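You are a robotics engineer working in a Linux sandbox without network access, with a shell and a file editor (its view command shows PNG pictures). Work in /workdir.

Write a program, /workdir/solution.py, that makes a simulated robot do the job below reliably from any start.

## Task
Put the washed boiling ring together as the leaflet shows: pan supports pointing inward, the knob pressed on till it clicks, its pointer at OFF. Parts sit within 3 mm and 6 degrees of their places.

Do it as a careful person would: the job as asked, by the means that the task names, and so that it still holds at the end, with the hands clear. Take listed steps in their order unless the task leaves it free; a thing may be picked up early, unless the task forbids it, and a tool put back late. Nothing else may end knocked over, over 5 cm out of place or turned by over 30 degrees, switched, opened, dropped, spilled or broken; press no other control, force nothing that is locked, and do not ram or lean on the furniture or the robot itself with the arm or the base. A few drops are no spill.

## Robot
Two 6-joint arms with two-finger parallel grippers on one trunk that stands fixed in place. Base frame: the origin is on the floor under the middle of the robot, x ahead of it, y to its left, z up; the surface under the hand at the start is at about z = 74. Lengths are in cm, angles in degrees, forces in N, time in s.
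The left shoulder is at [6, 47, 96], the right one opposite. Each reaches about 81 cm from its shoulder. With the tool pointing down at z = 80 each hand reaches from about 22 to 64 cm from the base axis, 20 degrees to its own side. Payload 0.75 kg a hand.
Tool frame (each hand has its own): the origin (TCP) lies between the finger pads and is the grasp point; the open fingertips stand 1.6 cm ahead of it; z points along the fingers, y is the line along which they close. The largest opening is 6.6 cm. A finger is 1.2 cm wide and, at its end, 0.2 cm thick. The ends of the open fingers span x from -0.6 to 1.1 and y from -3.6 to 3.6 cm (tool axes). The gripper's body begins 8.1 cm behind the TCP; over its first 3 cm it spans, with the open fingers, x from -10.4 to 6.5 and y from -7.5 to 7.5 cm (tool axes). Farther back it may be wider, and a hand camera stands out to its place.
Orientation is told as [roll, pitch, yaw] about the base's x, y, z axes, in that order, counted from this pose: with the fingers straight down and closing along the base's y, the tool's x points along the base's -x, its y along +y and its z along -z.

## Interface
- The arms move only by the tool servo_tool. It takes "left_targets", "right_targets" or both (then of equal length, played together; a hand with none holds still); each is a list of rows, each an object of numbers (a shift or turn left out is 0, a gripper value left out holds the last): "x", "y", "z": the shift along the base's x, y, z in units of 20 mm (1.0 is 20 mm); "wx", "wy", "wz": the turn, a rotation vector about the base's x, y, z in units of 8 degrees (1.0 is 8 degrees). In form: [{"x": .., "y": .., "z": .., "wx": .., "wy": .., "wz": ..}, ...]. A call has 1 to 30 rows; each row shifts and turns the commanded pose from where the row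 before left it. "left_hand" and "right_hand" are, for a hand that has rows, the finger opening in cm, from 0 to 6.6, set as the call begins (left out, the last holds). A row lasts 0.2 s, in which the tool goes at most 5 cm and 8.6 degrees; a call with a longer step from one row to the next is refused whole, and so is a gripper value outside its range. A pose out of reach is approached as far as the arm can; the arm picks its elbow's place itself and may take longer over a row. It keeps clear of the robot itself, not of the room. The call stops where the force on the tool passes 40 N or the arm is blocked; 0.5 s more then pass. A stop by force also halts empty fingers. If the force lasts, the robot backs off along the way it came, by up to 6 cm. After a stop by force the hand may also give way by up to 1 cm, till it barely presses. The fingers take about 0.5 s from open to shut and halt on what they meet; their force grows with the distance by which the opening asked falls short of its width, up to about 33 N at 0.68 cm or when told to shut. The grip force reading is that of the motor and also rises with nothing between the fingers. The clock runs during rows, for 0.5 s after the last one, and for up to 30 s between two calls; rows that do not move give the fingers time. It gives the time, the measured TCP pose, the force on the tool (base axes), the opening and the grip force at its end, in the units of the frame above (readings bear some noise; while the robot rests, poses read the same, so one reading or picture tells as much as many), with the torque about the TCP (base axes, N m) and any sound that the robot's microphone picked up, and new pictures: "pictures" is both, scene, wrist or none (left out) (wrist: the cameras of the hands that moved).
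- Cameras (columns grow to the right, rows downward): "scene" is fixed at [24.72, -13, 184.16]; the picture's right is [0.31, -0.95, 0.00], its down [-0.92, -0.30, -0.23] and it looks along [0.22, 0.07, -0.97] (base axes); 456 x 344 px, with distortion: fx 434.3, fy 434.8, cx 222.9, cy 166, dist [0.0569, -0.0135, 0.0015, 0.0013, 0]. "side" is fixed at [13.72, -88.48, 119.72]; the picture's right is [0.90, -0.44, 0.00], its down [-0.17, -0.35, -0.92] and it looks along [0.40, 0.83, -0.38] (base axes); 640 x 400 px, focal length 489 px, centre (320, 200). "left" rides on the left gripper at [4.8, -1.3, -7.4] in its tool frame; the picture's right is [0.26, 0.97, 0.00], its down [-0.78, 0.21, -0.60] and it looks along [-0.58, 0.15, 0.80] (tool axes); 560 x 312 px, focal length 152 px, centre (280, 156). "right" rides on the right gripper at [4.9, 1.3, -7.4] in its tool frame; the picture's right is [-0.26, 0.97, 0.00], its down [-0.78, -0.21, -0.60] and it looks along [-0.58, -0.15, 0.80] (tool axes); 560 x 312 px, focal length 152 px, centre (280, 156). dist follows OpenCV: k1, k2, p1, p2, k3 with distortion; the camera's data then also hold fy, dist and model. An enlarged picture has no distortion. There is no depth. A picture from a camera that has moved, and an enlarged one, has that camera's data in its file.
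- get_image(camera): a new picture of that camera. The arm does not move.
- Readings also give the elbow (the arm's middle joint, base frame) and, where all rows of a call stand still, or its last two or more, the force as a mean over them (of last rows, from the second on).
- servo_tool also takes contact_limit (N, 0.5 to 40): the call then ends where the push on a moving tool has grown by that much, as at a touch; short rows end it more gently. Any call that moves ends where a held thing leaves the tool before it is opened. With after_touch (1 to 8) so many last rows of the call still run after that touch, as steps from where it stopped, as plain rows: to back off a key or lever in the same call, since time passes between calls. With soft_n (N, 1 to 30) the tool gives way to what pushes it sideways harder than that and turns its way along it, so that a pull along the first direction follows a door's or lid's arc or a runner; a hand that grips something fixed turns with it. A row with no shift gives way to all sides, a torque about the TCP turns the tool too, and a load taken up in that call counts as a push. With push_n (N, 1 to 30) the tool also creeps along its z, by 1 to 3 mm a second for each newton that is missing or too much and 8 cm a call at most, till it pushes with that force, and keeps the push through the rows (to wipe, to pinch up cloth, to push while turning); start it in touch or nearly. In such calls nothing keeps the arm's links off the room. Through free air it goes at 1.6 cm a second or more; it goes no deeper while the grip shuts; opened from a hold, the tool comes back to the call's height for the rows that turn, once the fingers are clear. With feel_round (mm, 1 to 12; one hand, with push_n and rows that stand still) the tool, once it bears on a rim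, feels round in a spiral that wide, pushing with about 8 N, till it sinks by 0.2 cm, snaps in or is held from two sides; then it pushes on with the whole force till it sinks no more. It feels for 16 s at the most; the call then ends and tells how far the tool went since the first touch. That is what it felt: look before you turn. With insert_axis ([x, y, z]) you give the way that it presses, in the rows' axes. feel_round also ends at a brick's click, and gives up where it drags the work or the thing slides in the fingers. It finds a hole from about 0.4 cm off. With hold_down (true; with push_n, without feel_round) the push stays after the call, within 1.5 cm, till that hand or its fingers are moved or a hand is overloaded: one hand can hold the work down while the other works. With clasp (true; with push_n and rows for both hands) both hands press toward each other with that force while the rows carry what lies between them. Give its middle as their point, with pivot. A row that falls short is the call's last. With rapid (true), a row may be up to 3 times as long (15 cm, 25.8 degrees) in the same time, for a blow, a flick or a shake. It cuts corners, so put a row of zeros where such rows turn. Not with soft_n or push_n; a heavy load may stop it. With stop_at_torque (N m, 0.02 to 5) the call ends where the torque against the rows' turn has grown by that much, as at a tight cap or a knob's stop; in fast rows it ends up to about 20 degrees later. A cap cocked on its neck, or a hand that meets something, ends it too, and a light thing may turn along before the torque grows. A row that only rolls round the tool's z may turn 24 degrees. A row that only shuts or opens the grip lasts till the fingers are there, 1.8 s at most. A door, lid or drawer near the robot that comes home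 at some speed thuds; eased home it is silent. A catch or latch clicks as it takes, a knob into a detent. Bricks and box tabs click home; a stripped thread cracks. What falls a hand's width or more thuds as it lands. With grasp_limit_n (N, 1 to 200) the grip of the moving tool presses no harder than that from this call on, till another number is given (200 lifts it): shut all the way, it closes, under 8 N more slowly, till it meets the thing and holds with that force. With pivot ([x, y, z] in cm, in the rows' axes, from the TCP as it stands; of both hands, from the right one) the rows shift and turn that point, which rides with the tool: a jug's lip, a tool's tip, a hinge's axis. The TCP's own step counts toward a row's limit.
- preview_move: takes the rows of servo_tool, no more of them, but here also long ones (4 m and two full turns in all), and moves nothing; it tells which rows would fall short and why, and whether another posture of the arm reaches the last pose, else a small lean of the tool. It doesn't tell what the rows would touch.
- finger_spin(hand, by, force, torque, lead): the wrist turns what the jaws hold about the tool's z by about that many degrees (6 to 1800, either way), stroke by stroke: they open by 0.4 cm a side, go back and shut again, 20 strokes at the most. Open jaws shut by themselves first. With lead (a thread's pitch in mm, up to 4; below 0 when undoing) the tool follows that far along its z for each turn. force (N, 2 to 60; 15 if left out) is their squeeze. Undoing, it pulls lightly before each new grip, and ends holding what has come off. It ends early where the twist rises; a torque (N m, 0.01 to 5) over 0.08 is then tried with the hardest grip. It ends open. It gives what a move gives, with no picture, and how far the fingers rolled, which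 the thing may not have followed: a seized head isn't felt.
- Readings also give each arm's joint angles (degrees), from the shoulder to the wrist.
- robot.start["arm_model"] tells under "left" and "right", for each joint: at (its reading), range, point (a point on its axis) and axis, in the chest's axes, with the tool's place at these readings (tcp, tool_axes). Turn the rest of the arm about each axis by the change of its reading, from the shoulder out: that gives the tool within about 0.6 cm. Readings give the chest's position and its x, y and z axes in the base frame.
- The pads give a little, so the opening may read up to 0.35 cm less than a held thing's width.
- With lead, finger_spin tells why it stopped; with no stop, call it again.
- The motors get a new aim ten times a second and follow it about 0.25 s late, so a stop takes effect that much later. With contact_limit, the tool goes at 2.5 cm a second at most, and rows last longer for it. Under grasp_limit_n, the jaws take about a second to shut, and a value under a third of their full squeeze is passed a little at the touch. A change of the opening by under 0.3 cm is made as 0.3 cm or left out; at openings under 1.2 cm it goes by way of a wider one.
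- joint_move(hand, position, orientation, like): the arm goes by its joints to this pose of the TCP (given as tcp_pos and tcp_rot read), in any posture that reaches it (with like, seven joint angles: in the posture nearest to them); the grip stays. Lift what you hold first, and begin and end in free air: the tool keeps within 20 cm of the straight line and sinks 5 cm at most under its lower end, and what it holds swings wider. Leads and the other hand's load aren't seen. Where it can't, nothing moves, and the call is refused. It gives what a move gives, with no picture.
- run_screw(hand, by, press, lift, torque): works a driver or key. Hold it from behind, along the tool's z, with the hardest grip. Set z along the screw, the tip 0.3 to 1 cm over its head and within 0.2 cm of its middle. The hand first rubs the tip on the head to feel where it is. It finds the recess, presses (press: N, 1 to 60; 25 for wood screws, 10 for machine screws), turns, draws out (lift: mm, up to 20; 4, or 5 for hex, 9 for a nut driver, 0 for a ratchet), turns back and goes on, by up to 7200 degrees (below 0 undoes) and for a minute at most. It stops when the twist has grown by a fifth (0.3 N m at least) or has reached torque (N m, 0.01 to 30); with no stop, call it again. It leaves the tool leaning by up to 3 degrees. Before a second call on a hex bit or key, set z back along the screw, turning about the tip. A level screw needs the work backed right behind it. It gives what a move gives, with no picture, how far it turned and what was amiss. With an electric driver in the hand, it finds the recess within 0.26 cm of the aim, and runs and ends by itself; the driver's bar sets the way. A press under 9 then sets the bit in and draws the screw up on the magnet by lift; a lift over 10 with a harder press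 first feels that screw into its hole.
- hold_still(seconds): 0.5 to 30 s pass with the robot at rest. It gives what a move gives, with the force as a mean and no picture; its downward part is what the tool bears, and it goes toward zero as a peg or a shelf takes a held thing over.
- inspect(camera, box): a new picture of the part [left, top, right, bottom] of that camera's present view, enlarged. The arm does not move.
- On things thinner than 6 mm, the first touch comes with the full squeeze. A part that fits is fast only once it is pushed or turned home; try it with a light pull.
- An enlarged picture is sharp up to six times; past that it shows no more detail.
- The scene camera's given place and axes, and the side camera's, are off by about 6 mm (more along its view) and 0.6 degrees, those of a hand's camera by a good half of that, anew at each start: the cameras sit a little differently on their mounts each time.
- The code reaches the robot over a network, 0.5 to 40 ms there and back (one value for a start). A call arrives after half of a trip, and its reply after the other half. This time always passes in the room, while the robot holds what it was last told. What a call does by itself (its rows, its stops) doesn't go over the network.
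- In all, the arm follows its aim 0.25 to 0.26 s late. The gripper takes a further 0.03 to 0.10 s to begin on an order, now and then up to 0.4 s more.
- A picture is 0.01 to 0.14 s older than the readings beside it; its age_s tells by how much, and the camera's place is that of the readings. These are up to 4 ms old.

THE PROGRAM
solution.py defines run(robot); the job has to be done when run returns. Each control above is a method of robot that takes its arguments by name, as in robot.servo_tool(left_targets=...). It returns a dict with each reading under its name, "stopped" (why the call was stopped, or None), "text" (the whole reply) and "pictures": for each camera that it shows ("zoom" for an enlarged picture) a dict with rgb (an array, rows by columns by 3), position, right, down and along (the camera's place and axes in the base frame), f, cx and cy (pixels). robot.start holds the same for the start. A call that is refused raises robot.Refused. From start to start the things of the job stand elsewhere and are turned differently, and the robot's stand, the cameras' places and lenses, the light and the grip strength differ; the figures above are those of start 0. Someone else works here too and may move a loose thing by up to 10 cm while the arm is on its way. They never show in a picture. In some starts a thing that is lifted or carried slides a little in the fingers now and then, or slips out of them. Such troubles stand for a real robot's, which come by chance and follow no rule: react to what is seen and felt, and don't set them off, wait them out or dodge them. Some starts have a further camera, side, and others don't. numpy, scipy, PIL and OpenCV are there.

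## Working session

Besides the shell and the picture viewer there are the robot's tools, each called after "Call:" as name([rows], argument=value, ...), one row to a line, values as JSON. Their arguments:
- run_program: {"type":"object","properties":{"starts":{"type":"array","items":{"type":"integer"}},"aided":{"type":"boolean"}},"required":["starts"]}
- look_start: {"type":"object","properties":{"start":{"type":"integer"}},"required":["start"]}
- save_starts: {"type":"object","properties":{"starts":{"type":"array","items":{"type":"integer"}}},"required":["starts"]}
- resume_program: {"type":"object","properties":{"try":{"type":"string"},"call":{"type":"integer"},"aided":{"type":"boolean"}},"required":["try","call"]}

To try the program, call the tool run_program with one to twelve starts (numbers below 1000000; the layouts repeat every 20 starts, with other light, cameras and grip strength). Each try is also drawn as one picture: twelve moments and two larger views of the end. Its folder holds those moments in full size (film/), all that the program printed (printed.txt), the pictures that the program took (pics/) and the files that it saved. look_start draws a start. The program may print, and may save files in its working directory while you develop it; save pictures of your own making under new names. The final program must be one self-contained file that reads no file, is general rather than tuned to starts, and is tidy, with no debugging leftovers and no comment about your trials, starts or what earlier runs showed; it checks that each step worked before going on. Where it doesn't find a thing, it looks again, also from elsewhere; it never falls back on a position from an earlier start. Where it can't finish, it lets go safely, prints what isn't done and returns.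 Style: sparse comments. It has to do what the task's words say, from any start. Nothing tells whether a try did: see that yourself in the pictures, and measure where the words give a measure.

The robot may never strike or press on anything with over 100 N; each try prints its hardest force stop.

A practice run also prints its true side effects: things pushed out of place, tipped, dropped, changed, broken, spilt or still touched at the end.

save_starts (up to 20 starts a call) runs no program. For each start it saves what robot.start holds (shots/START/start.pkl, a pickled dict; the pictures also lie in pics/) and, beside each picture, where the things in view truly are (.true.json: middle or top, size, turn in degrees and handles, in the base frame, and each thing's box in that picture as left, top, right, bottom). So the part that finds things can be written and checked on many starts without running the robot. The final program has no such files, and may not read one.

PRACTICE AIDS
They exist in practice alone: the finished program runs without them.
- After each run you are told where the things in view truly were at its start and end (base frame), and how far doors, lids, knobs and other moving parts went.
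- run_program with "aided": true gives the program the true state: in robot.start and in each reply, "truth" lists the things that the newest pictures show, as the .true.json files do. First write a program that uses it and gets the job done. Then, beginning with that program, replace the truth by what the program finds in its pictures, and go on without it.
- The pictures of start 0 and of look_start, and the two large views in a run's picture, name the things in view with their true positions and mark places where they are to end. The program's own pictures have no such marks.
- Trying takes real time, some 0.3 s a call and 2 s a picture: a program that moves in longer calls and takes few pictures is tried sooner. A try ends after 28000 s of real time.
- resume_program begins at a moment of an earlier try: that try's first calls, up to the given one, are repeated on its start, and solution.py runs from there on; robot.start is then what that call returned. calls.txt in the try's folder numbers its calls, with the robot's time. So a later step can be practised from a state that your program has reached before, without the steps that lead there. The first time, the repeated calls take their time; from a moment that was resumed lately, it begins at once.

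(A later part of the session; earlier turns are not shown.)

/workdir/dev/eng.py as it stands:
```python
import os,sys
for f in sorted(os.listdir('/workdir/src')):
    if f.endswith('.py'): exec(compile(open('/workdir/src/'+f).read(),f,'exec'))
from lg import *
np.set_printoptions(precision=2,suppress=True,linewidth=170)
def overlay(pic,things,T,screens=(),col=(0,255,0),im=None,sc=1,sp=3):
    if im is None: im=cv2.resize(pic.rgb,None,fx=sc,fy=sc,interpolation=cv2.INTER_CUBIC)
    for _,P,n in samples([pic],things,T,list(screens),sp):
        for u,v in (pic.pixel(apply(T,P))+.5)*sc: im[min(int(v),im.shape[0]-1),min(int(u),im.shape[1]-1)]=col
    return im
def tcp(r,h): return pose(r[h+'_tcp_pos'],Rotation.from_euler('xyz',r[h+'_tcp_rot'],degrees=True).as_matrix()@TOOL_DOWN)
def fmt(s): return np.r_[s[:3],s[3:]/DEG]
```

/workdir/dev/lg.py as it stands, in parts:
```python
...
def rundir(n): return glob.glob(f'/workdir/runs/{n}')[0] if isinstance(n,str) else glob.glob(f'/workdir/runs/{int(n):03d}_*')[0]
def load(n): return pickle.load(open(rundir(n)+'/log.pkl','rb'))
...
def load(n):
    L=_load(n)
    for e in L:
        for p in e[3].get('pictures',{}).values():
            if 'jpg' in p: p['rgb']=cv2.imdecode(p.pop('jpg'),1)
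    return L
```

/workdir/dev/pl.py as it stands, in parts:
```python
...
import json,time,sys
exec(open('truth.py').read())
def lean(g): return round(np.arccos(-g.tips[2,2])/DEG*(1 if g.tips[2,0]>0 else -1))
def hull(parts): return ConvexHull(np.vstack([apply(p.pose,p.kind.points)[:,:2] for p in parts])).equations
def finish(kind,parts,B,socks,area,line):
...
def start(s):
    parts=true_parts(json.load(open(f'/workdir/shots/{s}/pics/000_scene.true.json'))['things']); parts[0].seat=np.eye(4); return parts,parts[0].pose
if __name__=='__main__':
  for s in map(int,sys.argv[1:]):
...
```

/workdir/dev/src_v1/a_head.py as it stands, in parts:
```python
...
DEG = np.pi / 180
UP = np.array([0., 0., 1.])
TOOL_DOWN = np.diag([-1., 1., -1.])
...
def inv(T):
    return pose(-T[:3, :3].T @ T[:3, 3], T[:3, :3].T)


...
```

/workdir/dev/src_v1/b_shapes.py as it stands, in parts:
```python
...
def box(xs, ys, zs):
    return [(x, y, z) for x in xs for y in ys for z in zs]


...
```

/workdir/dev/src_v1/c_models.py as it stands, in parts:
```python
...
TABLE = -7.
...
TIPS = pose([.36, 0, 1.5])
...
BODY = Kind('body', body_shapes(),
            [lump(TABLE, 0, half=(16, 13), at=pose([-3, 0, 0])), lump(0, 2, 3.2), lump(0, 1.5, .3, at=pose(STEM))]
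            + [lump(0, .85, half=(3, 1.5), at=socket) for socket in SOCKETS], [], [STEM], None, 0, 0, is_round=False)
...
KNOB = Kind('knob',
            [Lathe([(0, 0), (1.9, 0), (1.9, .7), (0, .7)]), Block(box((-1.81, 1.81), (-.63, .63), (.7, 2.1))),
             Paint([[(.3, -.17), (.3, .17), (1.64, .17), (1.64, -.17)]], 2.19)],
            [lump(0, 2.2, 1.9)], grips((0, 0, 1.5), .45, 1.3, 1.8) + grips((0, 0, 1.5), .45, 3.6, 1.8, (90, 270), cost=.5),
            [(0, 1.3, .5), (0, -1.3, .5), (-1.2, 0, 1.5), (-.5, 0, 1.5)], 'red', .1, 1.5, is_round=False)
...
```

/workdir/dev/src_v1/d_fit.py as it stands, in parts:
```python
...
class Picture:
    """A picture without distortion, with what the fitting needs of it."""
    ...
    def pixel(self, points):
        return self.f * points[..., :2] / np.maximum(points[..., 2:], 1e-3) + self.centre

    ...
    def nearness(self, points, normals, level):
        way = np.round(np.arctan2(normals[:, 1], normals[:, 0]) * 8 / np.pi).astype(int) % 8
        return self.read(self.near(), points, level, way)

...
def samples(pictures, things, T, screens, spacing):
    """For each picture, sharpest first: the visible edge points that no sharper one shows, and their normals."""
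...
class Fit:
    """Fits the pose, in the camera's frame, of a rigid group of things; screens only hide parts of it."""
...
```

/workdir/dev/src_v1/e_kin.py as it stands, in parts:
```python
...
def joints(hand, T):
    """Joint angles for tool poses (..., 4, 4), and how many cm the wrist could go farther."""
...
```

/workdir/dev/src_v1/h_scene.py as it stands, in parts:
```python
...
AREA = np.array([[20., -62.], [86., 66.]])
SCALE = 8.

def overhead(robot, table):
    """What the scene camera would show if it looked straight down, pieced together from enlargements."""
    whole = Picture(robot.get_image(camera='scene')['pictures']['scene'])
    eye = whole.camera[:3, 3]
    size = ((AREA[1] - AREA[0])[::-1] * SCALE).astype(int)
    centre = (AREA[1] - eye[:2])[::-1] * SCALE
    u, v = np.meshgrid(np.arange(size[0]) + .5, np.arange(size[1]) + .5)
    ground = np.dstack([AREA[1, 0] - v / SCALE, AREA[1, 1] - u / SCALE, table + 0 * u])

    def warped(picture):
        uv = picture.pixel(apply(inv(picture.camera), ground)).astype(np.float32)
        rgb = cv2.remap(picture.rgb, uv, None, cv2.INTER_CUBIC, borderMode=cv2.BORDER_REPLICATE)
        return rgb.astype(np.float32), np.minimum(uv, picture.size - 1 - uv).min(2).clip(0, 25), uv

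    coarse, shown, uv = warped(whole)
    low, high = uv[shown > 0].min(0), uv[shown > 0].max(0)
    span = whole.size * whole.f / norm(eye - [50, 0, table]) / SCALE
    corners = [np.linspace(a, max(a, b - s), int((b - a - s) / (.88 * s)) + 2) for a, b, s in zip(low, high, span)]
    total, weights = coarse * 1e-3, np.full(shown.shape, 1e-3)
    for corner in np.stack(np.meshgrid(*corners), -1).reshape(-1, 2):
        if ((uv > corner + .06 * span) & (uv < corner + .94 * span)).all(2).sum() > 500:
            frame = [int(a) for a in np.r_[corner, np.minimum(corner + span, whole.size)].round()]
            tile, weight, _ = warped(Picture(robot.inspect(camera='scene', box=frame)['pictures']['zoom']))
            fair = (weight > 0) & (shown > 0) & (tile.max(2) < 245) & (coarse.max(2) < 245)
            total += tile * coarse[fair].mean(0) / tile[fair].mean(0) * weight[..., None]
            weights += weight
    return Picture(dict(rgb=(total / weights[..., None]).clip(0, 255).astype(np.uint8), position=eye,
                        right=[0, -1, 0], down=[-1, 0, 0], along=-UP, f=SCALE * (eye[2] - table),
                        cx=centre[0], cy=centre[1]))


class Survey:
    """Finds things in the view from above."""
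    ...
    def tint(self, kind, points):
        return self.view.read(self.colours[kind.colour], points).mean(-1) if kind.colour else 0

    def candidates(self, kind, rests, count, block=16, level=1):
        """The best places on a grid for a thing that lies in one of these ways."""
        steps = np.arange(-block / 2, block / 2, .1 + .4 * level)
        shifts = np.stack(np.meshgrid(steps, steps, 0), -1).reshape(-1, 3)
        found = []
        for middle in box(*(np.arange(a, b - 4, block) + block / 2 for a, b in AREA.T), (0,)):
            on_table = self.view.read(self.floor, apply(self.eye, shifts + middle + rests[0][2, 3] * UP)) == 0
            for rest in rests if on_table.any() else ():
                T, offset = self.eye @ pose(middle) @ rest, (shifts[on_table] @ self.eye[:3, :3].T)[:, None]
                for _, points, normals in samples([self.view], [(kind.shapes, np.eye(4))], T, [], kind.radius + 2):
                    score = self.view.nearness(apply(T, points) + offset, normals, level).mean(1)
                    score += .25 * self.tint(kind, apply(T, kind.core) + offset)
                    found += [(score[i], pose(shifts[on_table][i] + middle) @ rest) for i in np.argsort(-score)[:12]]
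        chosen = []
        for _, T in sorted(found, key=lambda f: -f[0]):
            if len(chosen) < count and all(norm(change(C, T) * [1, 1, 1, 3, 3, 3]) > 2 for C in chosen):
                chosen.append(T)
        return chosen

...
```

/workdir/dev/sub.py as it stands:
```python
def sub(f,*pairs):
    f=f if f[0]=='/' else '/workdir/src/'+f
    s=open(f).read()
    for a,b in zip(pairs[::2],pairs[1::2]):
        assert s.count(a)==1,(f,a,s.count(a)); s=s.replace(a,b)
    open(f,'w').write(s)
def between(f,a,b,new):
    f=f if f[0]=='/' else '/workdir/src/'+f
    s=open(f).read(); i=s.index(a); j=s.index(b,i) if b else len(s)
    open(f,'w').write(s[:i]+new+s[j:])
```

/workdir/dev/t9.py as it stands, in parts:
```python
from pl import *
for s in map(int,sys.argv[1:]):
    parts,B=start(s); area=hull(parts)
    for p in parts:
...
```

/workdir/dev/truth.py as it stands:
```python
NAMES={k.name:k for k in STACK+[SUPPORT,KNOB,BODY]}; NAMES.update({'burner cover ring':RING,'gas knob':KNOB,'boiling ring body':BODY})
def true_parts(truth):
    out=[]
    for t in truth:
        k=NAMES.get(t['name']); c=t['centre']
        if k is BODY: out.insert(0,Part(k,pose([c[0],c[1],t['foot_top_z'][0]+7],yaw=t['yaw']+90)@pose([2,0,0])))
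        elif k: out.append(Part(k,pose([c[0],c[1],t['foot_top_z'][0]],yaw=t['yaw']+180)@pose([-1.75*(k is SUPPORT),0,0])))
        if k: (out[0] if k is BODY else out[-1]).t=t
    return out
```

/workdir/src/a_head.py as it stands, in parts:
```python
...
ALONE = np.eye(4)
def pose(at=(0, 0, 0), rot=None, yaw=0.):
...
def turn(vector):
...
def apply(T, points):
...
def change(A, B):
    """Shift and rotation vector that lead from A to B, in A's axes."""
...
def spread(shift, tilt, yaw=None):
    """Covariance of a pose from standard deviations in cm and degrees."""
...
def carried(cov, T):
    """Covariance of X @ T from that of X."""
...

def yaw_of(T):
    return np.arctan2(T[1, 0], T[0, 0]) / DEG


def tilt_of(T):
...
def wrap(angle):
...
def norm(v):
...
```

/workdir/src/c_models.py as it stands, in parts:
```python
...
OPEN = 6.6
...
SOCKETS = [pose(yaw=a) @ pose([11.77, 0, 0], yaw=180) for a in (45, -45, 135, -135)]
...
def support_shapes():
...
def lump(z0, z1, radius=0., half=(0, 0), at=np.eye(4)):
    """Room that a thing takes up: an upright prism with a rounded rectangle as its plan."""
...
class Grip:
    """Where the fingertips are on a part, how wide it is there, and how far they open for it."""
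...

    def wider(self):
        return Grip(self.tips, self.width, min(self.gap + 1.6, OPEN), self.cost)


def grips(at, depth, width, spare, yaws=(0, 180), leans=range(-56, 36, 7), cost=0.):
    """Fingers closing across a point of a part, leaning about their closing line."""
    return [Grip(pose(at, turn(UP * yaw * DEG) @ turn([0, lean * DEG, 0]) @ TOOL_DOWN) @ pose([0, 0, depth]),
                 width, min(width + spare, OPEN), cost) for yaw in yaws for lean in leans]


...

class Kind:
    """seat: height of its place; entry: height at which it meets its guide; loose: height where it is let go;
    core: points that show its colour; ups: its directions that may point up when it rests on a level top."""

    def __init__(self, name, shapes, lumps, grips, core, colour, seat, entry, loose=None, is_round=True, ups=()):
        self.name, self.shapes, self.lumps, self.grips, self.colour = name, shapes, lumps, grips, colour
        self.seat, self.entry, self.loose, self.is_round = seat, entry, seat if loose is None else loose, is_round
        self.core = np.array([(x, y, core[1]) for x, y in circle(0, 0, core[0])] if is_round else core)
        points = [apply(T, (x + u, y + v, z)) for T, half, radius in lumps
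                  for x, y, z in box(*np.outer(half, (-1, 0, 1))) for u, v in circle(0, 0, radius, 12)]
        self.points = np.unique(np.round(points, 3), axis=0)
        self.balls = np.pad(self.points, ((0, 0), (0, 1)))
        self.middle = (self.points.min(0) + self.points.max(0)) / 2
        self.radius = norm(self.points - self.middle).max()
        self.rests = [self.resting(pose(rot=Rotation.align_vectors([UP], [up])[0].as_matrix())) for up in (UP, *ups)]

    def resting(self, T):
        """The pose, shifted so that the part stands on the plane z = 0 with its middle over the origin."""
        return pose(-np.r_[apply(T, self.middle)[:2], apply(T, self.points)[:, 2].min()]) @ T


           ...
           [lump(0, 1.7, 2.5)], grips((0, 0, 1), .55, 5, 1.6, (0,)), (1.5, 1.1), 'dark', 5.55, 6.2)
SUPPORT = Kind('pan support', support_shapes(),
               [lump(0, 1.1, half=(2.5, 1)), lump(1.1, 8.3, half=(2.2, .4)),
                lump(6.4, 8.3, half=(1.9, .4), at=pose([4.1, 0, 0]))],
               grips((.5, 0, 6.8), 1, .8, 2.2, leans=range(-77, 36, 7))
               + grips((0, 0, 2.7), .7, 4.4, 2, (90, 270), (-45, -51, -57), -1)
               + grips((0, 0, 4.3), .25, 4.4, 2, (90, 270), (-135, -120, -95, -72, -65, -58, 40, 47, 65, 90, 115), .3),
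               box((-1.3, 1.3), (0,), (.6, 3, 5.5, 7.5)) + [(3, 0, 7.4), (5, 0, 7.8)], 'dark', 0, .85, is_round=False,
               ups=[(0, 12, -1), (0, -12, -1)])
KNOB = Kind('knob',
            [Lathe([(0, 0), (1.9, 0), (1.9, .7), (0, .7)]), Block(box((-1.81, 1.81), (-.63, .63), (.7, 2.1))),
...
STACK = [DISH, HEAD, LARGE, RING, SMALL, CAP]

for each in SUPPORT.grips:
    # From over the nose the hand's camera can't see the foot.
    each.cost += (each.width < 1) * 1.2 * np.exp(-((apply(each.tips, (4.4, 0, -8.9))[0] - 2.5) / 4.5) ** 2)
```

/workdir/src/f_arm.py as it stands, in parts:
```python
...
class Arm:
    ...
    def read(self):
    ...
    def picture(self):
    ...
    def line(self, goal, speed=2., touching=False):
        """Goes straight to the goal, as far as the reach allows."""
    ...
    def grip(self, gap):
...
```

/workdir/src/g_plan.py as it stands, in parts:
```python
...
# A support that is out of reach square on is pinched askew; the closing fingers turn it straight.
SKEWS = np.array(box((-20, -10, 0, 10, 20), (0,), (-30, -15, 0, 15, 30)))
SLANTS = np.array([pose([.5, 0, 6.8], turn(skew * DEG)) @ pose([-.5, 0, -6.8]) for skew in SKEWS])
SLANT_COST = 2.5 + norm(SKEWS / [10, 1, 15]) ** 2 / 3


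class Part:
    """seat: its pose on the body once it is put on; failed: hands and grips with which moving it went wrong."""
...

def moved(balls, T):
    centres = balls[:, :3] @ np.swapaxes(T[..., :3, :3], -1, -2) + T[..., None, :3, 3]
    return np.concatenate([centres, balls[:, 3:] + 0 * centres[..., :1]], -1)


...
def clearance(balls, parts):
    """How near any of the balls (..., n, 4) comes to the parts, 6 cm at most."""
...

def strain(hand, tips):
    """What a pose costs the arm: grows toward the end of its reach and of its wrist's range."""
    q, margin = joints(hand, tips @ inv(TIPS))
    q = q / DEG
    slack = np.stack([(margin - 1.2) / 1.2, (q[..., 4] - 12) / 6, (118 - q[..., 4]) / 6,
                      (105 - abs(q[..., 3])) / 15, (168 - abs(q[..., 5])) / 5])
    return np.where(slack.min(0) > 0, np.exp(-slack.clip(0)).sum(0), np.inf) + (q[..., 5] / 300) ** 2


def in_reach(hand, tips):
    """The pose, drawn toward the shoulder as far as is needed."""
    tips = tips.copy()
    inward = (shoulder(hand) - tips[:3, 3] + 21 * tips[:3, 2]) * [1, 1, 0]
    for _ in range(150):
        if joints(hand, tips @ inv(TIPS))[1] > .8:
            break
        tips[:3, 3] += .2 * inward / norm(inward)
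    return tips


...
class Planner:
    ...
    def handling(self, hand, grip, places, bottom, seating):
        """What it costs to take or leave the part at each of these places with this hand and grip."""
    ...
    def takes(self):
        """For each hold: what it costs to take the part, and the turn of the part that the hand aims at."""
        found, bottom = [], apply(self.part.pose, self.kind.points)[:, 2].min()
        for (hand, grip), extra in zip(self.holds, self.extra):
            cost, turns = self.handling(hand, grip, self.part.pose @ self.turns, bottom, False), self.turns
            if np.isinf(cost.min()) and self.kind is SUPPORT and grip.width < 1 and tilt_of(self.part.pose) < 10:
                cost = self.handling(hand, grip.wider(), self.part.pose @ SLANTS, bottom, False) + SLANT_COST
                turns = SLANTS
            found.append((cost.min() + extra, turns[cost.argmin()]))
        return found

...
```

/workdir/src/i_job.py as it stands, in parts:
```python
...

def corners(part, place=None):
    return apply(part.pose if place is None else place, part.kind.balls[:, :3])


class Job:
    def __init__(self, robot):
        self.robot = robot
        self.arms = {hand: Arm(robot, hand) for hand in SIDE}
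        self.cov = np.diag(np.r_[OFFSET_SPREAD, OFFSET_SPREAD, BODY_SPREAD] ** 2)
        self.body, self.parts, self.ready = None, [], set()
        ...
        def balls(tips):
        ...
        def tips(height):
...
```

```bash
cd /workdir; cat > /tmp/e.py <<'E'
exec(open('/workdir/dev/sub.py').read())
sub('g_plan.py','(-30, -15, 0, 15, 30)','range(-45, 46, 15)','grip.wider()','Grip(grip.tips, grip.width, OPEN)')
sub('c_models.py','''
    def wider(self):
        return Grip(self.tips, self.width, min(self.gap + 1.6, OPEN), self.cost)
''','','''               + grips((0, 0, 2.7), .7, 4.4, 2, (90, 270), (-45, -51, -57), -1)
''','''               + grips((0, 0, 2.2), .25, 4.4, 2, (90, 270), (-39, 33))
               + grips((0, 0, 2.7), .6, 4.4, 2, (90, 270), (-45, -51, -57), -.6)
''')
E
python /tmp/e.py; cd dev; python t9.py 4 8 12 14 15 16 18; cat > t10.py <<'E'
from pl import *
rng=np.random.RandomState(int(sys.argv[1]))
for s in map(int,sys.argv[2:]):
  for rep in range(2):
    parts,B=start(s); area=hull(parts)
    for p in parts:
        if p.kind in STACK: p.pose=B@pose(p.kind.seat*UP); p.seat=1
    su=sorted([p for p in parts if p.kind is SUPPORT],key=lambda p:p.pose[0,3])
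    socks=[B@S for S in SOCKETS]; k=rng.randint(4); seat=socks.pop(k); m=su.pop(rng.randint(4))
    for p,S in zip(su,socks): p.pose=S; p.seat=1
    while 1:
        T=pose(m.pose[:3,3]+np.r_[rng.uniform(-6,6,2),0],yaw=rng.uniform(0,360))@SUPPORT.rests[1+rng.randint(2)]
        if clearance(moved(SUPPORT.balls,T),[p for p in parts if p is not m])>0: break
    m.pose=T; line=[]; t0=time.time(); finish(SUPPORT,parts,B,[seat],area,line)
    print(s,k,apply(T,SUPPORT.middle).round(),'top toward',round(np.arctan2(T[1,2],T[0,2])/DEG),' '.join(line),round(time.time()-t0),flush=True)
E
export OMP_NUM_THREADS=1 OPENBLAS_NUM_THREADS=1; timeout 400 python t10.py 0 0 1 2 3 4 5 > /tmp/p1 & timeout 400 python t10.py 1 6 7 8 9 10 11 > /tmp/p2; wait; cat /tmp/p1 /tmp/p2
```

```text
4 [ 54.13 -34.35] 91 takes r-14:0.2 r-7:0.2 r-21:0.2 r0:0.2 r-28:0.3 r7:0.3 r-35:0.5
  put [58. 11.] l40e:1.1 l-39e:1.3 l33e:1.4 l47e:1.8 l-45e:1.8 l-51e:2.8
  put [57. -6.] r-39e:1.3 r-45e:1.9 r47e:2.3
8 [ 62.95 -33.29] 105 takes r-7:1.1 r0:1.1 r7:1.3 r14:1.5 r-14:1.6 r-7:1.7 r0:1.9
  put [54. 10.] l-39e:1.5
  put [55. -6.] r40e:1.1 r-39e:1.3 r33e:1.6 r-45e:1.9 r47e:2.0
12 [70.38 -8.64] 96 takes 
  put [57. 30.] l-7:0.1 l-14:0.1 l0:0.1 l-21:0.2 l14:0.2 l7:0.2 l0:0.2
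  put [57. 13.] l-21:0.1 l-28:0.2 l-14:0.3 l-35:0.5 l21:0.9 l28:1.1 l14:1.3
14 [ 66.41 -19.81] 77 takes r-39e:1.3 r33e:1.3 r-45e:2.0 r40e:2.4 r-28:3.7 r-35:3.7 r-42:3.7
  put [56.  9.] l40e:1.1 l-39e:1.3 l33e:1.4 l47e:2.0 l-45e:2.0
  put [55. -7.] r-39e:1.4
15 [ 67.71 -37.76] 63 takes r-45e:0.3 r33e:0.5 r-35:0.6 r-28:0.6 r-39e:0.6 r-51e:0.8 r-42:0.8
  put [62.  0.] l-45e:1.9 l-51e:2.2 l47e:2.4
  put [ 62. -16.] r40e:1.0 r-39e:1.2 r33e:1.3 r47e:1.5 r-45e:1.6 r-51e:2.3
16 [ 70.77 -22.03] 99 takes r-45e:0.6 r-39e:0.9 r40e:1.3 r33e:1.5 r-51e:1.5 r47e:1.9 r-28:6.2
  put [61. 21.] l40e:1.0 l33e:1.3 l-39e:1.3 l47e:1.5 l-45e:1.7 l-42:2.1 l-51e:2.5
  put [62.  4.] l-42:1.3 r-58e:2.9
18 [65.   -6.45] 90 takes r-42:5.7 r-49:5.9 r-56:6.0 r-35:6.5 r-63:6.7 r35:7.4 r-70:8.0
  put [56. 24.] l-14:0.1 l-7:0.1 l14:0.2 l-21:0.2 l7:0.2 l21:0.2 l0:0.2
  put [56.  7.] l-28:0.2 l-21:0.4 l-35:0.5 l-42:1.3 r-51e:2.2
0 0 [ 70. -40.  75.] top toward -74 pport:FAIL [ 71. -36.] -164 5
0 3 [ 37. -46.  75.] top toward -70 pans:r47e(2.9) 5
1 2 [ 44. -22.  75.] top toward -66 pans:r-58e(3.3) 4
1 1 [ 38. -21.  75.] top toward -137 pans:r90e(7.6)> pans:r-57e(5.6)> pans:r-45e(2.0) 7
2 2 [ 68. -27.  75.] top toward 18 pans:r-120e(5.5)> pans:r47e(3.0) 11
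2 1 [ 65. -30.  75.] top toward -60 pport:FAIL [ 65. -25.] -150 6
3 3 [ 33. -34.  75.] top toward -175 pans:r115e(5.8)> pans:r-57e(3.7)> pans:r-14(0.1) 11
3 2 [ 66. -34.  75.] top toward -153 pans:r-57e(4.1)> pans:l-14(0.1) 5
4 2 [ 32. -29.  75.] top toward 155 pans:r47e(5.8)> pans:l-7(0.5) 5
4 3 [ 35. -39.  75.] top toward -101 pans:r-57e(3.9)> pans:r-7(0.1) 5
5 3 [ 62. -31.  75.] top toward -156 pans:r65e(4.1) 5
5 0 [ 38. -30.  75.] top toward 75 pans:r65e(7.1)> pans:l-39e(1.9) 5
6 1 [ 69. -31.  75.] top toward -161 pans:r-57e(6.3)> pans:r-39e(1.9) 5
6 0 [ 27. -35.  75.] top toward -29 pans:r-57e(5.4)> pans:l-39e(1.9) 6
7 2 [ 27. -13.  75.] top toward -16 pans:r-57e(3.9)> pans:l-7(0.4) 4
7 0 [ 38. -19.  75.] top toward -105 pans:r-57e(5.7)> pans:l7(1.2) 4
8 3 [ 48. -30.  75.] top toward 79 pans:r65e(3.5) 5
8 1 [ 52. -29.  75.] top toward -152 pans:r90e(5.8)> pans:r47e(3.6) 10
9 1 [ 61. -17.  75.] top toward 125 pport:FAIL [ 62. -21.] 35 4
9 2 [ 43. -26.  75.] top toward -166 pans:r90e(5.3)> pans:l47e(3.3) 7
10 0 [ 53. -34.  75.] top toward 0 pans:r-95e(7.5)> pans:r-57e(5.4)> pans:l33e(1.8) 9
10 0 [ 32. -28.  75.] top toward 170 pans:r90e(7.6)> pans:r-57e(5.5)> pans:l33e(1.8) 9
11 0 [ 53. -26.  75.] top toward 14 pans:r-95e(6.3)> pans:r-57e(4.4)> pans:l-21(0.9) 8
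11 3 [ 32. -17.  75.] top toward -122 pans:r90e(5.8)> pans:r-57e(3.8)> pans:r-21(0.3) 8
```

```bash
cd /workdir/dev; cat > t11.py <<'E'
from eng import *
for n in ('007_start0','007_start12','007_start5'):
    L=pickle.load(open(rundir(n)+'/log.pkl','rb'))
    for i,e in enumerate(L):
        for l in e[3].get('text','').split('\n'):
            if e[0]=='servo_tool' and 'out of reach' in l:
                h=l.split()[0]; q,m=joints(h,tcp(e[3],h)); print(n,i,q/DEG,round(float(m),2),l[62:])
E
python t11.py; cat > t12.py <<'E'
from pl import *
parts,B=start(12); p=max([p for p in parts if p.kind is SUPPORT],key=lambda p:p.pose[0,3])
for at,d in (((.5,0,6.8),1),((-1,0,7.3),.6),((-1.2,0,7.5),.3)):
    o=[]
    for g in grips(at,d,.8,2,leans=range(-84,36,7)):
        for sk in box((-30,-20,-10,0,10,20,30),(0,),range(-45,46,15)):
            T=p.pose@pose(at,turn(np.array(sk)*DEG))@pose(-np.array(at))@g.tips
            q,m=joints('right',T@inv(TIPS)); o.append((round(float(m),2),lean(g),sk,(q/DEG).round()))
    o=[x for x in o if x[3][4]>12 and abs(x[3][3])<105]
    print(at)
    for lim in (15,30,45):
        print('  ',max([x for x in o if abs(x[2][2])<=lim and abs(x[2][0])<=20],key=lambda x:x[0]),max([x for x in o if abs(x[2][2])<=lim],key=lambda x:x[0]))
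E
python t12.py
```

```text
007_start0 170 [-30.78  63.58  17.19  -0.33  98.83 -39.23] 0.08 9 (row 9: the arm is stretched; short by 0.9 cm and 2.0 degrees)
007_start0 206 [-22.16  64.89  16.37   0.23  98.74 -65.42] 0.06 4 (row 4: the arm is stretched; short by 1.1 cm and 5.0 degrees)
007_start0 224 [ -54.55   64.13   14.      0.75  102.85 -108.2 ] 0.02 12 (row 12: the arm is stretched; short by 1.2 cm and 2.0 degrees)
007_start0 244 [-55.24  66.7   14.2    0.58  99.54 -93.45] 0.02 7 (row 7: joint 2 at its end (1 is at the shoulder); short by 1.4 cm and 1.0 degrees)
007_start12 83 [49.58 61.67 21.63 -0.19 96.65 74.05] 0.25  5 (row 5: the arm is stretched; short by 0.5 cm and 1.0 degrees)
007_start12 95 [ 55.97  65.96  15.84  -1.24  99.23 126.38] 0.05  7 (row 7: joint 2 at its end (1 is at the shoulder); short by 0.9 cm and 6.0 degrees)
007_start12 101 [ 52.22  66.46  14.56  -0.88  99.76 112.18] 0.03  2 (row 2: the arm is stretched; short by 1.2 cm and 4.0 degrees)
007_start12 113 [ 58.59  67.03  15.57  -1.32  98.76 161.2 ] 0.04  6 (row 6: joint 2 at its end (1 is at the shoulder); short by 0.3 cm and 1.0 degrees)
007_start12 119 [ 58.72  69.93  11.24  -1.43 101.42 161.16] -0.02  1 (row 1: joint 2 at its end (1 is at the shoulder); short by 2.1 cm and 5.0 degrees)
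007_start12 124 [ 58.74  66.99  17.63  -1.29  97.58 175.17] 0.09  3 (row 3: joint 2, 6 at its end (1 is at the shoulder); short by 0.4 cm and 8.0 degrees)
007_start12 134 [65.81 69.86 11.24 -0.63 98.77 96.12] -0.03  8 (row 8: joint 2 at its end (1 is at the shoulder); short by 1.2 cm and 8.0 degrees)
007_start12 206 [ 2.73 64.46 16.93 -0.04 98.91 -8.28] 0.07 12 (row 12: joint 2 at its end (1 is at the shoulder); short by 1.4 cm and 2.0 degrees)
007_start5 119 [35.07 65.33 15.16 -0.5  99.38 86.59] 0.04  2 (row 2: the arm is stretched; short by 1.9 cm and 7.0 degrees)
007_start5 139 [29.71 68.35 14.17 -0.6  97.37 88.43] 0.02  9 (row 9: the arm is stretched; short by 1.2 cm and 1.0 degrees)
007_start5 188 [-29.12  67.55  11.24   0.51 101.48 -73.22] -0.01 3 (row 3: joint 2 at its end (1 is at the shoulder); short by 1.6 cm and 7.0 degrees)
007_start5 200 [ -35.14   66.56   15.48    0.96   98.99 -137.1 ] 0.04 8 (row 8: joint 2 at its end (1 is at the shoulder); short by 0.3 cm and 1.0 degrees)
007_start5 244 [-50.35  64.83  16.51   0.61  98.69 -83.96] 0.06 8 (row 8: the arm is stretched; short by 0.6 cm and 1.0 degrees)
(0.5, 0, 6.8)
   (-2.83, -49, (-20, 0, -15), array([ 23.,  82.,  11.,  45.,  51., -85.])) (-1.12, -42, (-30, 0, -15), array([ 25.,  79.,  16.,  36.,  41., -85.]))
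   (-0.47, -49, (-20, 0, -30), array([ 26.,  72.,  31.,  46.,  31., -79.])) (0.52, -49, (-30, 0, -30), array([  27.,   68.,   43.,   65.,   19., -106.]))
   (0.85, -49, (-20, 0, -45), array([ 29.,  67.,  44.,  34.,  13., -59.])) (0.85, -49, (-20, 0, -45), array([ 29.,  67.,  44.,  34.,  13., -59.]))
(-1, 0, 7.3)
   (-2.04, -49, (-20, 0, -15), array([ 21.,  81.,  11.,  45.,  53., -86.])) (-0.22, -42, (-30, 0, -15), array([ 24.,  71.,  30.,  42.,  37., -93.]))
   (0.47, -49, (-20, 0, -30), array([ 24.,  68.,  39.,  51.,  30., -86.])) (1.55, -49, (-30, 0, -30), array([  25.,   65.,   49.,   72.,   19., -114.]))
   (2.14, -56, (-20, 0, -45), array([  27.,   63.,   54.,   98.,   13., -124.])) (2.14, -56, (-20, 0, -45), array([  27.,   63.,   54.,   98.,   13., -124.]))
(-1.2, 0, 7.5)
   (-1.74, -49, (-20, 0, -15), array([ 21.,  81.,  11.,  45.,  53., -86.])) (0.12, -42, (-30, 0, -15), array([ 23.,  69.,  33.,  43.,  37., -95.]))
   (0.84, -49, (-20, 0, -30), array([ 24.,  66.,  41.,  52.,  30., -88.])) (1.95, -49, (-30, 0, -30), array([  25.,   63.,   51.,   74.,   20., -116.]))
   (2.57, -56, (-20, 0, -45), array([  26.,   62.,   56.,  100.,   13., -127.])) (2.57, -56, (-20, 0, -45), array([  26.,   62.,   56.,  100.,   13., -127.]))
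```

```bash
cd /workdir; cat > /tmp/e.py <<'E'
exec(open('/workdir/dev/sub.py').read())
sub('g_plan.py','''SLANTS = np.array([pose([.5, 0, 6.8], turn(skew * DEG)) @ pose([-.5, 0, -6.8]) for skew in SKEWS])
SLANT_COST = 2.5 + norm(SKEWS / [10, 1, 15]) ** 2 / 3
''','''SLANTS = np.array([pose(rot=turn(skew * DEG)) for skew in SKEWS])
SLANT_COST = 2.5 + norm(SKEWS / [10, 1, 15]) ** 2 / 3
''','''                cost = self.handling(hand, Grip(grip.tips, grip.width, OPEN), self.part.pose @ SLANTS, bottom, False) + SLANT_COST
                turns = SLANTS
''','''                turns = pose(grip.tips[:3, 3]) @ SLANTS @ pose(-grip.tips[:3, 3])
                wide = Grip(grip.tips, grip.width, OPEN)
                cost = self.handling(hand, wide, self.part.pose @ turns, bottom, False) + SLANT_COST
''','(margin - 1.2) / 1.2','(margin - .5) / 1.2',
'''    return np.where(slack.min(0) > 0, np.exp(-slack.clip(0)).sum(0), np.inf) + (q[..., 5] / 300) ** 2
''','''    return np.where(slack.min(0) > 0, [2, 1, 1, 1, 1] @ np.exp(-slack.clip(0)), np.inf) + (q[..., 5] / 300) ** 2
''',"[1] > .8:","[1] > .3:")
sub('c_models.py','''def grips(at, depth, width, spare, yaws=(0, 180), leans=range(-56, 36, 7), cost=0.):
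    """Fingers closing across a point of a part, leaning about their closing line."""
    return [Grip(pose(at, turn(UP * yaw * DEG) @ turn([0, lean * DEG, 0]) @ TOOL_DOWN) @ pose([0, 0, depth]),
                 width, min(width + spare, OPEN), cost) for yaw in yaws for lean in leans]
''','''def grips(at, depth, width, spare, yaws=(0, 180), leans=range(-56, 36, 7), cost=0., roll=0):
    """Fingers closing across a point of a part, leaning about their closing line."""
    return [Grip(pose(at, Rotation.from_euler('XZY', [roll, yaw, lean], degrees=True).as_matrix() @ TOOL_DOWN)
                 @ pose([0, 0, depth]), width, min(width + spare, OPEN), cost) for yaw in yaws for lean in leans]
''')
between('c_models.py',"SUPPORT = Kind(","KNOB = Kind(",'''SUPPORT = Kind('pan support', support_shapes(),
               [lump(0, 1.1, half=(2.5, 1)), lump(1.1, 8.3, half=(2.2, .4)),
                lump(6.4, 8.3, half=(1.9, .4), at=pose([4.1, 0, 0]))], support_grips(),
               box((-1.3, 1.3), (0,), (.6, 3, 5.5, 7.5)) + [(3, 0, 7.4), (5, 0, 7.8)], 'dark', 0, .85, is_round=False,
               ups=[(0, 12, -1), (0, -12, -1)])
''')
between('c_models.py',"\nfor each in SUPPORT.grips",None,'')
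sub('c_models.py','''class Kind:''','''def support_grips():
    """By the faces; by the edges, below the nose; and for a support on its side, across the nose."""
    faces = grips((.5, 0, 6.8), 1, .8, 2.2) + grips((-1, 0, 7.3), .6, .8, 2.2, leans=(-56, -49, -42), cost=1.5)
    for grip in faces:
        # From over the nose the hand's camera can't see the foot.
        grip.cost += 1.2 * np.exp(-((apply(grip.tips, (4.4, 0, -8.9))[0] - 2.5) / 4.5) ** 2)
    return (faces + grips((0, 0, 2.2), .25, 4.4, 2, (90, 270), (-39, 33))
            + grips((0, 0, 2.7), .6, 4.4, 2, (90, 270), (-45, -51, -57), -.6)
            + grips((0, 0, 4.3), .25, 4.4, 2, (90, 270), (-135, -120, -95, -72, -65, -58, 40, 47, 65, 90, 115), .3)
            + grips((3.6, 0, 7.4), .05, 1.8, 2, (11, 191), (-45, -30, 0, 30), 1.5, 90)
            + grips((3.6, 0, 7.4), .05, 1.8, 2, (-11, 169), (-45, -30, 0, 30), 1.5, -90))


class Kind:''')
E
python /tmp/e.py; cd dev; python -c "
from eng import *
for g in SUPPORT.grips[-16::4]: print(g.tips[:3,1],g.tips[:3,2],g.tips[:3,3])"; python t9.py 12 16 18; export OMP_NUM_THREADS=1 OPENBLAS_NUM_THREADS=1; timeout 400 python t10.py 0 0 1 2 12 13 14 15 > /tmp/p1 & timeout 400 python t10.py 1 6 7 8 9 16 17 18 19 > /tmp/p2; wait; cat /tmp/p1 /tmp/p2
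```

```text
[-0.19  0.    0.98] [0.69 0.71 0.13] [3.63 0.04 7.41]
[ 0.19 -0.   -0.98] [-0.69  0.71 -0.13] [3.57 0.04 7.39]
[ 0.19  0.   -0.98] [ 0.69 -0.71  0.13] [ 3.63 -0.04  7.41]
[-0.19 -0.    0.98] [-0.69 -0.71 -0.13] [ 3.57 -0.04  7.39]
12 [70.38 -8.64] 96 takes r-56:9.5 r-49:9.9 r-42:10.0 r-56:10.2 r-42:10.6
  put [57. 30.] l-7:0.1 l-14:0.1 l0:0.1 l-21:0.2 l14:0.2 l7:0.2 l0:0.2
  put [57. 13.] l-21:0.1 l-28:0.2 l-14:0.3 l-35:0.5 l-42:0.9 l21:0.9 l28:1.1
16 [ 70.77 -22.03] 99 takes r-45e:0.6 r-39e:1.0 r40e:1.3 r-51e:1.5 r33e:1.6 r47e:1.9 r-42:6.0
  put [61. 21.] l40e:1.0 l33e:1.3 l-39e:1.3 l47e:1.5 l-45e:1.7 l-35:2.0 l-42:2.0
  put [62.  4.] l-42:1.3 l-42:1.3 l-35:1.7 l-49:2.1 r-58e:2.9 r-57e:4.0
18 [65.   -6.45] 90 takes r-42:5.6 r-49:5.8 r-56:5.9 r-35:5.9 r35:6.6 r-49:6.7 r-42:6.8
  put [56. 24.] l-14:0.1 l-7:0.1 l14:0.2 l-21:0.2 l7:0.2 l21:0.2 l0:0.2
  put [56.  7.] l-28:0.2 l-21:0.4 l-35:0.5 l-42:0.8 l-42:1.3 r-51e:2.3 l-49:2.5
0 0 [ 70. -40.  75.] top toward -74 pans:r85(9.8)> pans:r-57e(5.4)> pans:r-35(1.5) 12
0 3 [ 37. -46.  75.] top toward -70 pans:r47e(2.9) 6
1 2 [ 44. -22.  75.] top toward -66 pans:r-58e(3.4) 4
1 1 [ 38. -21.  75.] top toward -137 pans:r90e(7.6)> pans:r-57e(5.6)> pans:r-45e(2.0) 16
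2 2 [ 68. -27.  75.] top toward 18 pans:r-120e(5.6)> pans:r47e(3.0) 13
2 1 [ 65. -30.  75.] top toward -60 pans:r85(9.5)> pans:r-57e(5.5)> pans:r-39e(1.9) 13
12 3 [ 31. -15.  75.] top toward -175 pans:r90e(5.9)> pans:r-57e(3.9)> pans:l-7(0.3) 7
12 2 [ 67. -13.  75.] top toward -153 pport:FAIL [ 71. -13.] 117 4
13 2 [ 37. -27.  75.] top toward 155 pans:r-57e(4.1)> pans:l0(0.5) 6
13 3 [ 40. -37.  75.] top toward -101 pans:r-57e(3.9)> pans:r-7(0.2) 6
14 3 [ 63. -24.  75.] top toward -156 pans:r65e(3.2) 6
14 0 [ 39. -29.  75.] top toward 75 pans:r-95e(7.3)> pans:r-57e(5.4)> pans:l33e(1.9) 13
15 3 [ 27. -41.  75.] top toward -179 pans:r90e(5.7)> pans:r47e(2.7) 10
15 0 [ 69. -40.  75.] top toward 153 pans:r47e(7.3)> pans:l-45e(2.3) 14
6 1 [ 69. -31.  75.] top toward -161 pans:r-57e(6.3)> pans:r-39e(1.9) 6
6 0 [ 27. -35.  75.] top toward -29 pans:r-57e(5.4)> pans:l-39e(1.9) 7
7 2 [ 27. -13.  75.] top toward -16 pans:r-57e(3.9)> pans:l-7(0.4) 5
7 0 [ 38. -19.  75.] top toward -105 pans:r-57e(5.8)> pans:l7(1.3) 5
8 3 [ 48. -30.  75.] top toward 79 pans:r65e(3.5) 6
8 1 [ 52. -29.  75.] top toward -152 pans:r90e(5.8)> pans:r47e(3.6) 12
9 1 [ 61. -17.  75.] top toward 125 pans:r-95(9.8)> pans:r-57e(5.9)> pans:r-45e(2.1) 16
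9 2 [ 43. -26.  75.] top toward -166 pans:r90e(5.3)> pans:l47e(3.3) 8
16 0 [ 56. -28.  75.] top toward 0 pans:r-95e(7.3)> pans:r-57e(5.3)> pans:l33e(1.7) 8
16 0 [ 35. -25.  75.] top toward 170 pans:r65e(6.8)> pans:l33e(1.7) 4
17 0 [ 57. -35.  75.] top toward 14 pans:r-90(13.0)> pans:l-95e(7.6)> pans:l-57e(5.4)> pans:l33e(1.8) 18
17 3 [ 36. -29.  75.] top toward -122 pans:r90e(5.8)> pans:r-57e(3.7)> pans:r-7(0.1) 12
18 3 [60. -6. 75.] top toward -37 pport:FAIL [55. -4.] 53 4
18 2 [ 46. -18.  75.] top toward 72 pans:r-95e(4.7)> pans:l47e(2.7) 7
19 3 [ 29. -42.  75.] top toward 149 pans:r-95e(5.1)> pans:r47e(2.7) 10
19 2 [ 28. -38.  75.] top toward -75 pans:r40e(4.7) 5
```

```bash
cd /workdir; cat > /tmp/e.py <<'E'
exec(open('/workdir/dev/sub.py').read())
sub('h_scene.py','''def overhead(robot, table):
    """What the scene camera would show if it looked straight down, pieced together from enlargements."""
    whole = Picture(robot.get_image(camera='scene')['pictures']['scene'])
    eye = whole.camera[:3, 3]
''','''def overhead(robot, name, table, camera=None):
    """What a camera would show if it looked straight down, pieced together from enlargements."""
    whole = Picture(robot.get_image(camera=name)['pictures'][name])
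    camera = whole.camera if camera is None else camera
    eye = camera[:3, 3]
''','apply(inv(picture.camera), ground)','apply(inv(camera), ground)',"camera='scene', box","camera=name, box",
"    span = whole.size * whole.f / norm(eye - [50, 0, table]) / SCALE\n","    span = whole.size * min(whole.f / (eye[2] - table) / SCALE, .6)\n")
between('h_scene.py','    def candidates',None,'''    def outline(self, points):
        mask = np.zeros(self.floor.shape, np.uint8)
        cv2.fillConvexPoly(mask, cv2.convexHull(self.view.pixel(apply(self.eye, points)).astype(np.int32)), 1)
        return mask

    def candidates(self, kind, rests, level, free, count, block=16, coarse=1):
        """The best places on a grid for a thing that rests in one of these ways on the free part of a level."""
        steps = np.arange(-block / 2, block / 2, .1 + .4 * coarse)
        grid = np.stack(np.meshgrid(steps, steps, 0), -1).reshape(-1, 3)
        found = []
        for middle in box(*(np.arange(a, b - 4, block) + block / 2 for a, b in AREA.T), (level,)):
            shifts = grid[self.view.read(free, apply(self.eye, grid + middle)) > 0]
            for rest in rests if len(shifts) else ():
                T, offset = self.eye @ pose(middle) @ rest, (shifts @ self.eye[:3, :3].T)[:, None]
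                for _, points, normals in samples([self.view], [(kind.shapes, ALONE)], T, [], kind.radius + 2):
                    score = self.view.nearness(apply(T, points) + offset, normals, coarse).mean(1)
                    score += .25 * self.tint(kind, apply(T, kind.core) + offset)
                    found += [(score[i], pose(shifts[i] + middle) @ rest) for i in np.argsort(-score)[:12]]
        chosen = []
        for _, T in sorted(found, key=lambda f: -f[0])[:1500]:
            if len(chosen) < count and all(norm(change(C, T) * [1, 1, 1, 3, 3, 3]) > 2 for C in chosen):
                chosen.append(T)
        return chosen

    def fit(self, kind, guess, cov, beside):
        """A score and the refined place."""
        screens = [(p.kind.shapes, self.eye @ p.pose) for p in beside]
        fit = Fit([self.view], [(kind.shapes, ALONE)], self.eye @ guess, levelled(cov, guess), screens, tries=0)
        place = self.view.camera @ fit.pose
        score = fit.match * min(1, fit.count / 40) + .5 * self.tint(kind, apply(fit.pose, kind.core))
        if kind.colour not in (None, 'grey'):
            shape = self.outline(apply(place, kind.points))
            halo = cv2.dilate(shape, np.ones((25, 25), np.uint8)) > cv2.dilate(shape, np.ones((11, 11), np.uint8))
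            score -= .6 * self.colours[kind.colour][halo].sum() / (halo.sum() + 1)
        return score, place

    def body(self, table, fitted):
        """The body's place; fitted are the parts that sit on it."""
        rests = [pose(yaw=a) for a in range(-60, 61, 4)]
        score, place = max((self.fit(BODY, T, spread([.7, .7, 1], .6, 3), placed(fitted, T))
                            for T in self.candidates(BODY, rests, table - TABLE, 1 - self.floor, 4, 64, 2)),
                           key=lambda f: f[0])
        return place if score > .5 else None

    def parts(self, wanted, body, known, refuted):
        """Gives the best fitting places to the wanted kinds, none of them overlapping another or a known thing."""
        deck = self.outline(apply(body, box((-18.9, 13), (-13, 13), (0,))))
        free = 1 - np.max([self.floor] + [self.outline(corners(p)) for p in known if p.kind is not BODY], 0)
        found = []
        for kind in dict.fromkeys(wanted):
            for rest in kind.rests:
                rests = [pose(yaw=a) @ rest for a in range(0, 360, 360 if kind.is_round else 15)]
                for level, mask in ((TABLE, free > deck), (0, free & deck)):
                    usual = rest is kind.rests[0] and level == TABLE
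                    for T in self.candidates(kind, rests, body[2, 3] + level, mask, 3 + 4 * usual * wanted.count(kind)):
                        score, place = self.fit(kind, T, spread([.4, .4, .15], .5, 6), known)
                        doubts = sum(p.kind is kind and norm(corners(p) - apply(place, kind.points)).max() < 2
                                     for p in refuted)
                        found.append((score + .1 * usual - .2 * doubts, Part(kind, place)))
        parts = []
        for score, part in sorted(found, key=lambda f: -f[0]):
            if (score > .9 and [p.kind for p in parts].count(part.kind) < wanted.count(part.kind)
                    and all(gap_between(part, other) > -.4 for other in parts + known)):
                parts.append(part)
        return parts
''')
sub('a_head.py','''def yaw_of(T):''','''def levelled(cov, T):
    """Covariance of the pose T from one that is given in level axes."""
    return carried(cov, pose(rot=pose(yaw=-yaw_of(T))[:3, :3] @ T[:3, :3]))


def yaw_of(T):''')
sub('i_job.py','''

def corners(part, place=None):
    return apply(part.pose if place is None else place, part.kind.balls[:, :3])
''','')
sub('g_plan.py','''def moved(balls, T):''','''def corners(part, place=None):
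    return apply(part.pose if place is None else place, part.kind.points)


def placed(parts, shift):
    return [Part(p.kind, shift @ p.pose) for p in parts]


def moved(balls, T):''','''def strain(hand, tips):''','''def gap_between(a, b):
    return min(clearance(moved(a.kind.balls, a.pose), [b]), clearance(moved(b.kind.balls, b.pose), [a]))


def strain(hand, tips):''',"apply(self.part.pose, self.kind.points)[:, 2].min()","corners(self.part)[:, 2].min()")
E
python /tmp/e.py; cd dev; cat > sv.py <<'E'
from eng import *
import sys,time
exec(open('truth.py').read())
class Replay:
    def __init__(s,L,i=None): s.q=[e for e in L if e[1]=='survey'] if i is None else L[i:]
    def get_image(s,**k): return s.q.pop(0)[3]
    def inspect(s,**k): return s.q.pop(0)[3] if s.q and s.q[0][0]=='inspect' else s.last
    def __getattribute__(s,n):
        f=object.__getattribute__(s,n)
        if n!='inspect': return f
        def g(**k): s.last=f(**k); return s.last
        return g
_f=Survey.fit; found=[]
def fit(s,kind,*a): r=_f(s,kind,*a); found.append((*r,kind)); return r
Survey.fit=fit
if __name__=='__main__':
  for n in sys.argv[1:]:
    L=load(n); tp=true_parts(L[0][3]['truth']); t0=time.time(); found.clear()
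    S=Survey(overhead(Replay(L),'scene',74)); B=S.body(74,[]); t1=time.time(); fix=tp[0].pose@inv(B)
    print(n,'body',round(max(f[0] for f in found),2),fmt(change(tp[0].pose,B)),round(t1-t0,1))
    ps=S.parts(STACK+[SUPPORT]*4+[KNOB],B,[Part(BODY,B)],[]); o=[]
    for t in tp[1:]:
        c=[p for p in ps if p.kind is t.kind and norm((fix@p.pose-t.pose)[:2,3])<3 and tilt_of(p.pose)<10]
        if not c: o.append(t.kind.name+' MISSING'); continue
        d=(fix@c[0].pose-t.pose)[:3,3]; wrong=max([f[0] for f in found if f[2] is t.kind and (tilt_of(f[1])>10 or min(norm((fix@f[1]-u.pose)[:2,3]) for u in tp if u.kind is t.kind)>3)],default=0)
        sc=[f[0] for f in found if f[1] is c[0].pose][0]
        o.append(f"{t.kind.name[:3]} {sc:.2f}/{wrong:.2f} {norm(d[:2]):.1f}"+('' if t.kind.is_round else f" {wrap(yaw_of(fix@c[0].pose)-yaw_of(t.pose)):.0f}°"))
    print('   ',' | '.join(o),round(time.time()-t1,1),flush=True)
E
export OMP_NUM_THREADS=1 OPENBLAS_NUM_THREADS=1; python sv.py 014_start{0,1,2,3,4} > /tmp/p1 2>&1 & python sv.py 014_start{5,6,7,8,9} > /tmp/p2 2>&1; wait; cat /tmp/p1 /tmp/p2
```

```text
014_start0 body 0.91 [-0.14 -1.57 -0.88 -0.64 -0.39  0.43] 6.7
    pan 1.34/0.93 0.6 0° | pan 1.30/0.93 0.5 0° | pan 1.31/0.93 0.5 -1° | pan 1.29/0.93 0.7 -0° | dri 1.22/0.55 0.1 | bur 1.40/0.92 0.1 | lar 1.39/0.83 0.4 | cov 1.33/0.83 0.3 | sma 1.42/0.73 0.1 | bur 1.44/1.02 0.2 | kno 1.37/0.69 0.2 -0° 17.2
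014_start1 body 0.95 [ 0.75 -1.48 -1.98 -0.21  0.9  -0.11] 5.6
    pan 1.30/1.11 0.4 0° | pan 1.30/1.11 0.4 -0° | pan 1.34/1.11 0.4 -0° | pan 1.38/1.11 0.3 -1° | dri 1.09/0.47 0.1 | bur 1.42/0.93 0.2 | lar 1.35/0.68 0.3 | cov 1.33/0.81 0.3 | sma 1.36/0.73 0.3 | bur 1.26/0.95 0.4 | kno 1.39/0.67 0.3 -3° 16.2
014_start2 body 0.89 [ 0.86  0.49  0.01 -0.19 -0.34  0.27] 6.4
    pan 1.39/0.97 0.3 1° | pan 1.39/0.97 0.3 -0° | pan 1.27/0.97 0.2 0° | pan 1.27/0.97 0.3 -0° | dri 1.25/0.51 0.2 | bur 1.29/0.88 0.2 | lar 1.39/0.67 0.3 | cov 1.30/0.74 0.1 | sma 1.46/0.68 0.1 | bur 1.40/1.14 0.2 | kno 1.38/0.62 0.1 -1° 16.4
014_start3 body 0.89 [ 0.95 -1.48 -0.76 -0.37 -0.39 -0.74] 5.8
    pan 1.27/0.91 0.3 1° | pan 1.36/0.91 0.2 1° | pan 1.25/0.91 0.3 0° | pan 1.33/0.91 0.5 0° | dri 1.20/0.49 0.4 | bur 1.29/0.89 0.2 | lar 1.41/0.69 0.3 | cov 1.41/0.73 0.2 | sma 1.46/0.68 0.2 | bur 1.42/0.90 0.1 | kno 1.38/0.71 0.2 -2° 15.7
014_start4 body 0.93 [ 0.9  -0.12 -0.23 -0.38 -0.41 -1.23] 6.2
    pan 1.41/0.79 0.4 0° | pan 1.39/0.79 0.3 0° | pan 1.17/0.79 0.3 1° | pan 1.30/0.79 0.3 0° | dri 1.28/0.50 0.5 | bur 1.31/0.88 0.4 | lar 1.38/0.74 0.3 | cov 1.39/0.85 0.2 | sma 1.45/0.76 0.6 | bur 1.43/1.05 0.5 | kno 1.43/0.57 0.1 -0° 15.6
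014_start5 body 0.91 [ 0.02 -0.06 -1.73  0.31 -0.41  0.39] 6.4
    pan 1.38/0.82 0.4 -1° | pan 1.34/0.82 0.4 -1° | pan 1.25/0.82 0.4 0° | pan 1.40/0.82 0.4 -0° | dri 1.22/0.55 0.3 | bur 1.43/0.92 0.2 | lar 1.38/0.80 0.4 | cov 1.42/0.81 0.3 | sma 1.43/0.72 0.2 | bur 1.41/0.96 0.4 | kno 1.44/0.61 0.3 -0° 15.9
014_start6 body 0.91 [-1.23 -0.27 -1.26 -0.15 -0.15 -0.11] 6.3
    pan 1.36/0.95 0.5 -0° | pan 1.30/0.95 0.5 -0° | pan 1.26/0.95 0.4 0° | pan 1.28/0.95 0.3 1° | dri 1.30/0.52 0.3 | bur 1.31/0.97 0.2 | lar 1.38/0.74 0.3 | cov 1.43/0.84 0.2 | sma 1.43/0.67 0.3 | bur 1.42/1.02 0.3 | kno 1.34/0.85 0.3 -0° 17.8
014_start7 body 0.89 [-0.56  0.69 -1.33  0.01  0.79 -0.05] 5.9
    pan 1.35/1.12 0.2 -0° | pan 1.41/1.12 0.1 1° | pan 1.26/1.12 0.2 0° | pan 1.34/1.12 0.1 -0° | dri 1.15/0.57 0.1 | bur 1.24/0.90 0.1 | lar 1.42/0.67 0.1 | cov 1.32/0.78 0.1 | sma 1.41/0.70 0.1 | bur 1.42/0.94 0.0 | kno 1.44/0.76 0.0 1° 14.7
014_start8 body 0.89 [-1.04  0.96 -0.33 -0.08  0.22  0.27] 6.1
    pan 1.34/0.92 0.3 -0° | pan 1.28/0.92 0.3 1° | pan 1.33/0.92 0.3 -0° | pan 1.34/0.92 0.3 1° | dri 1.23/0.57 0.4 | bur 1.27/0.93 0.4 | lar 1.42/0.70 0.1 | cov 1.33/0.74 0.1 | sma 1.45/0.68 0.5 | bur 1.40/1.01 0.5 | kno 1.43/0.97 0.2 1° 16.0
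014_start9 body 0.9 [ 0.52 -1.46 -1.15 -0.29 -0.58 -0.16] 5.8
    pan 1.28/0.96 0.5 0° | pan 1.25/0.96 0.5 0° | pan 1.26/0.96 0.4 -0° | pan 1.35/0.96 0.5 1° | dri 1.19/0.60 0.4 | bur 1.44/0.86 0.2 | lar 1.41/0.81 0.4 | cov 1.38/0.88 0.2 | sma 1.42/0.71 0.3 | bur 1.44/1.03 0.3 | kno 1.46/0.63 0.3 1° 14.9
```

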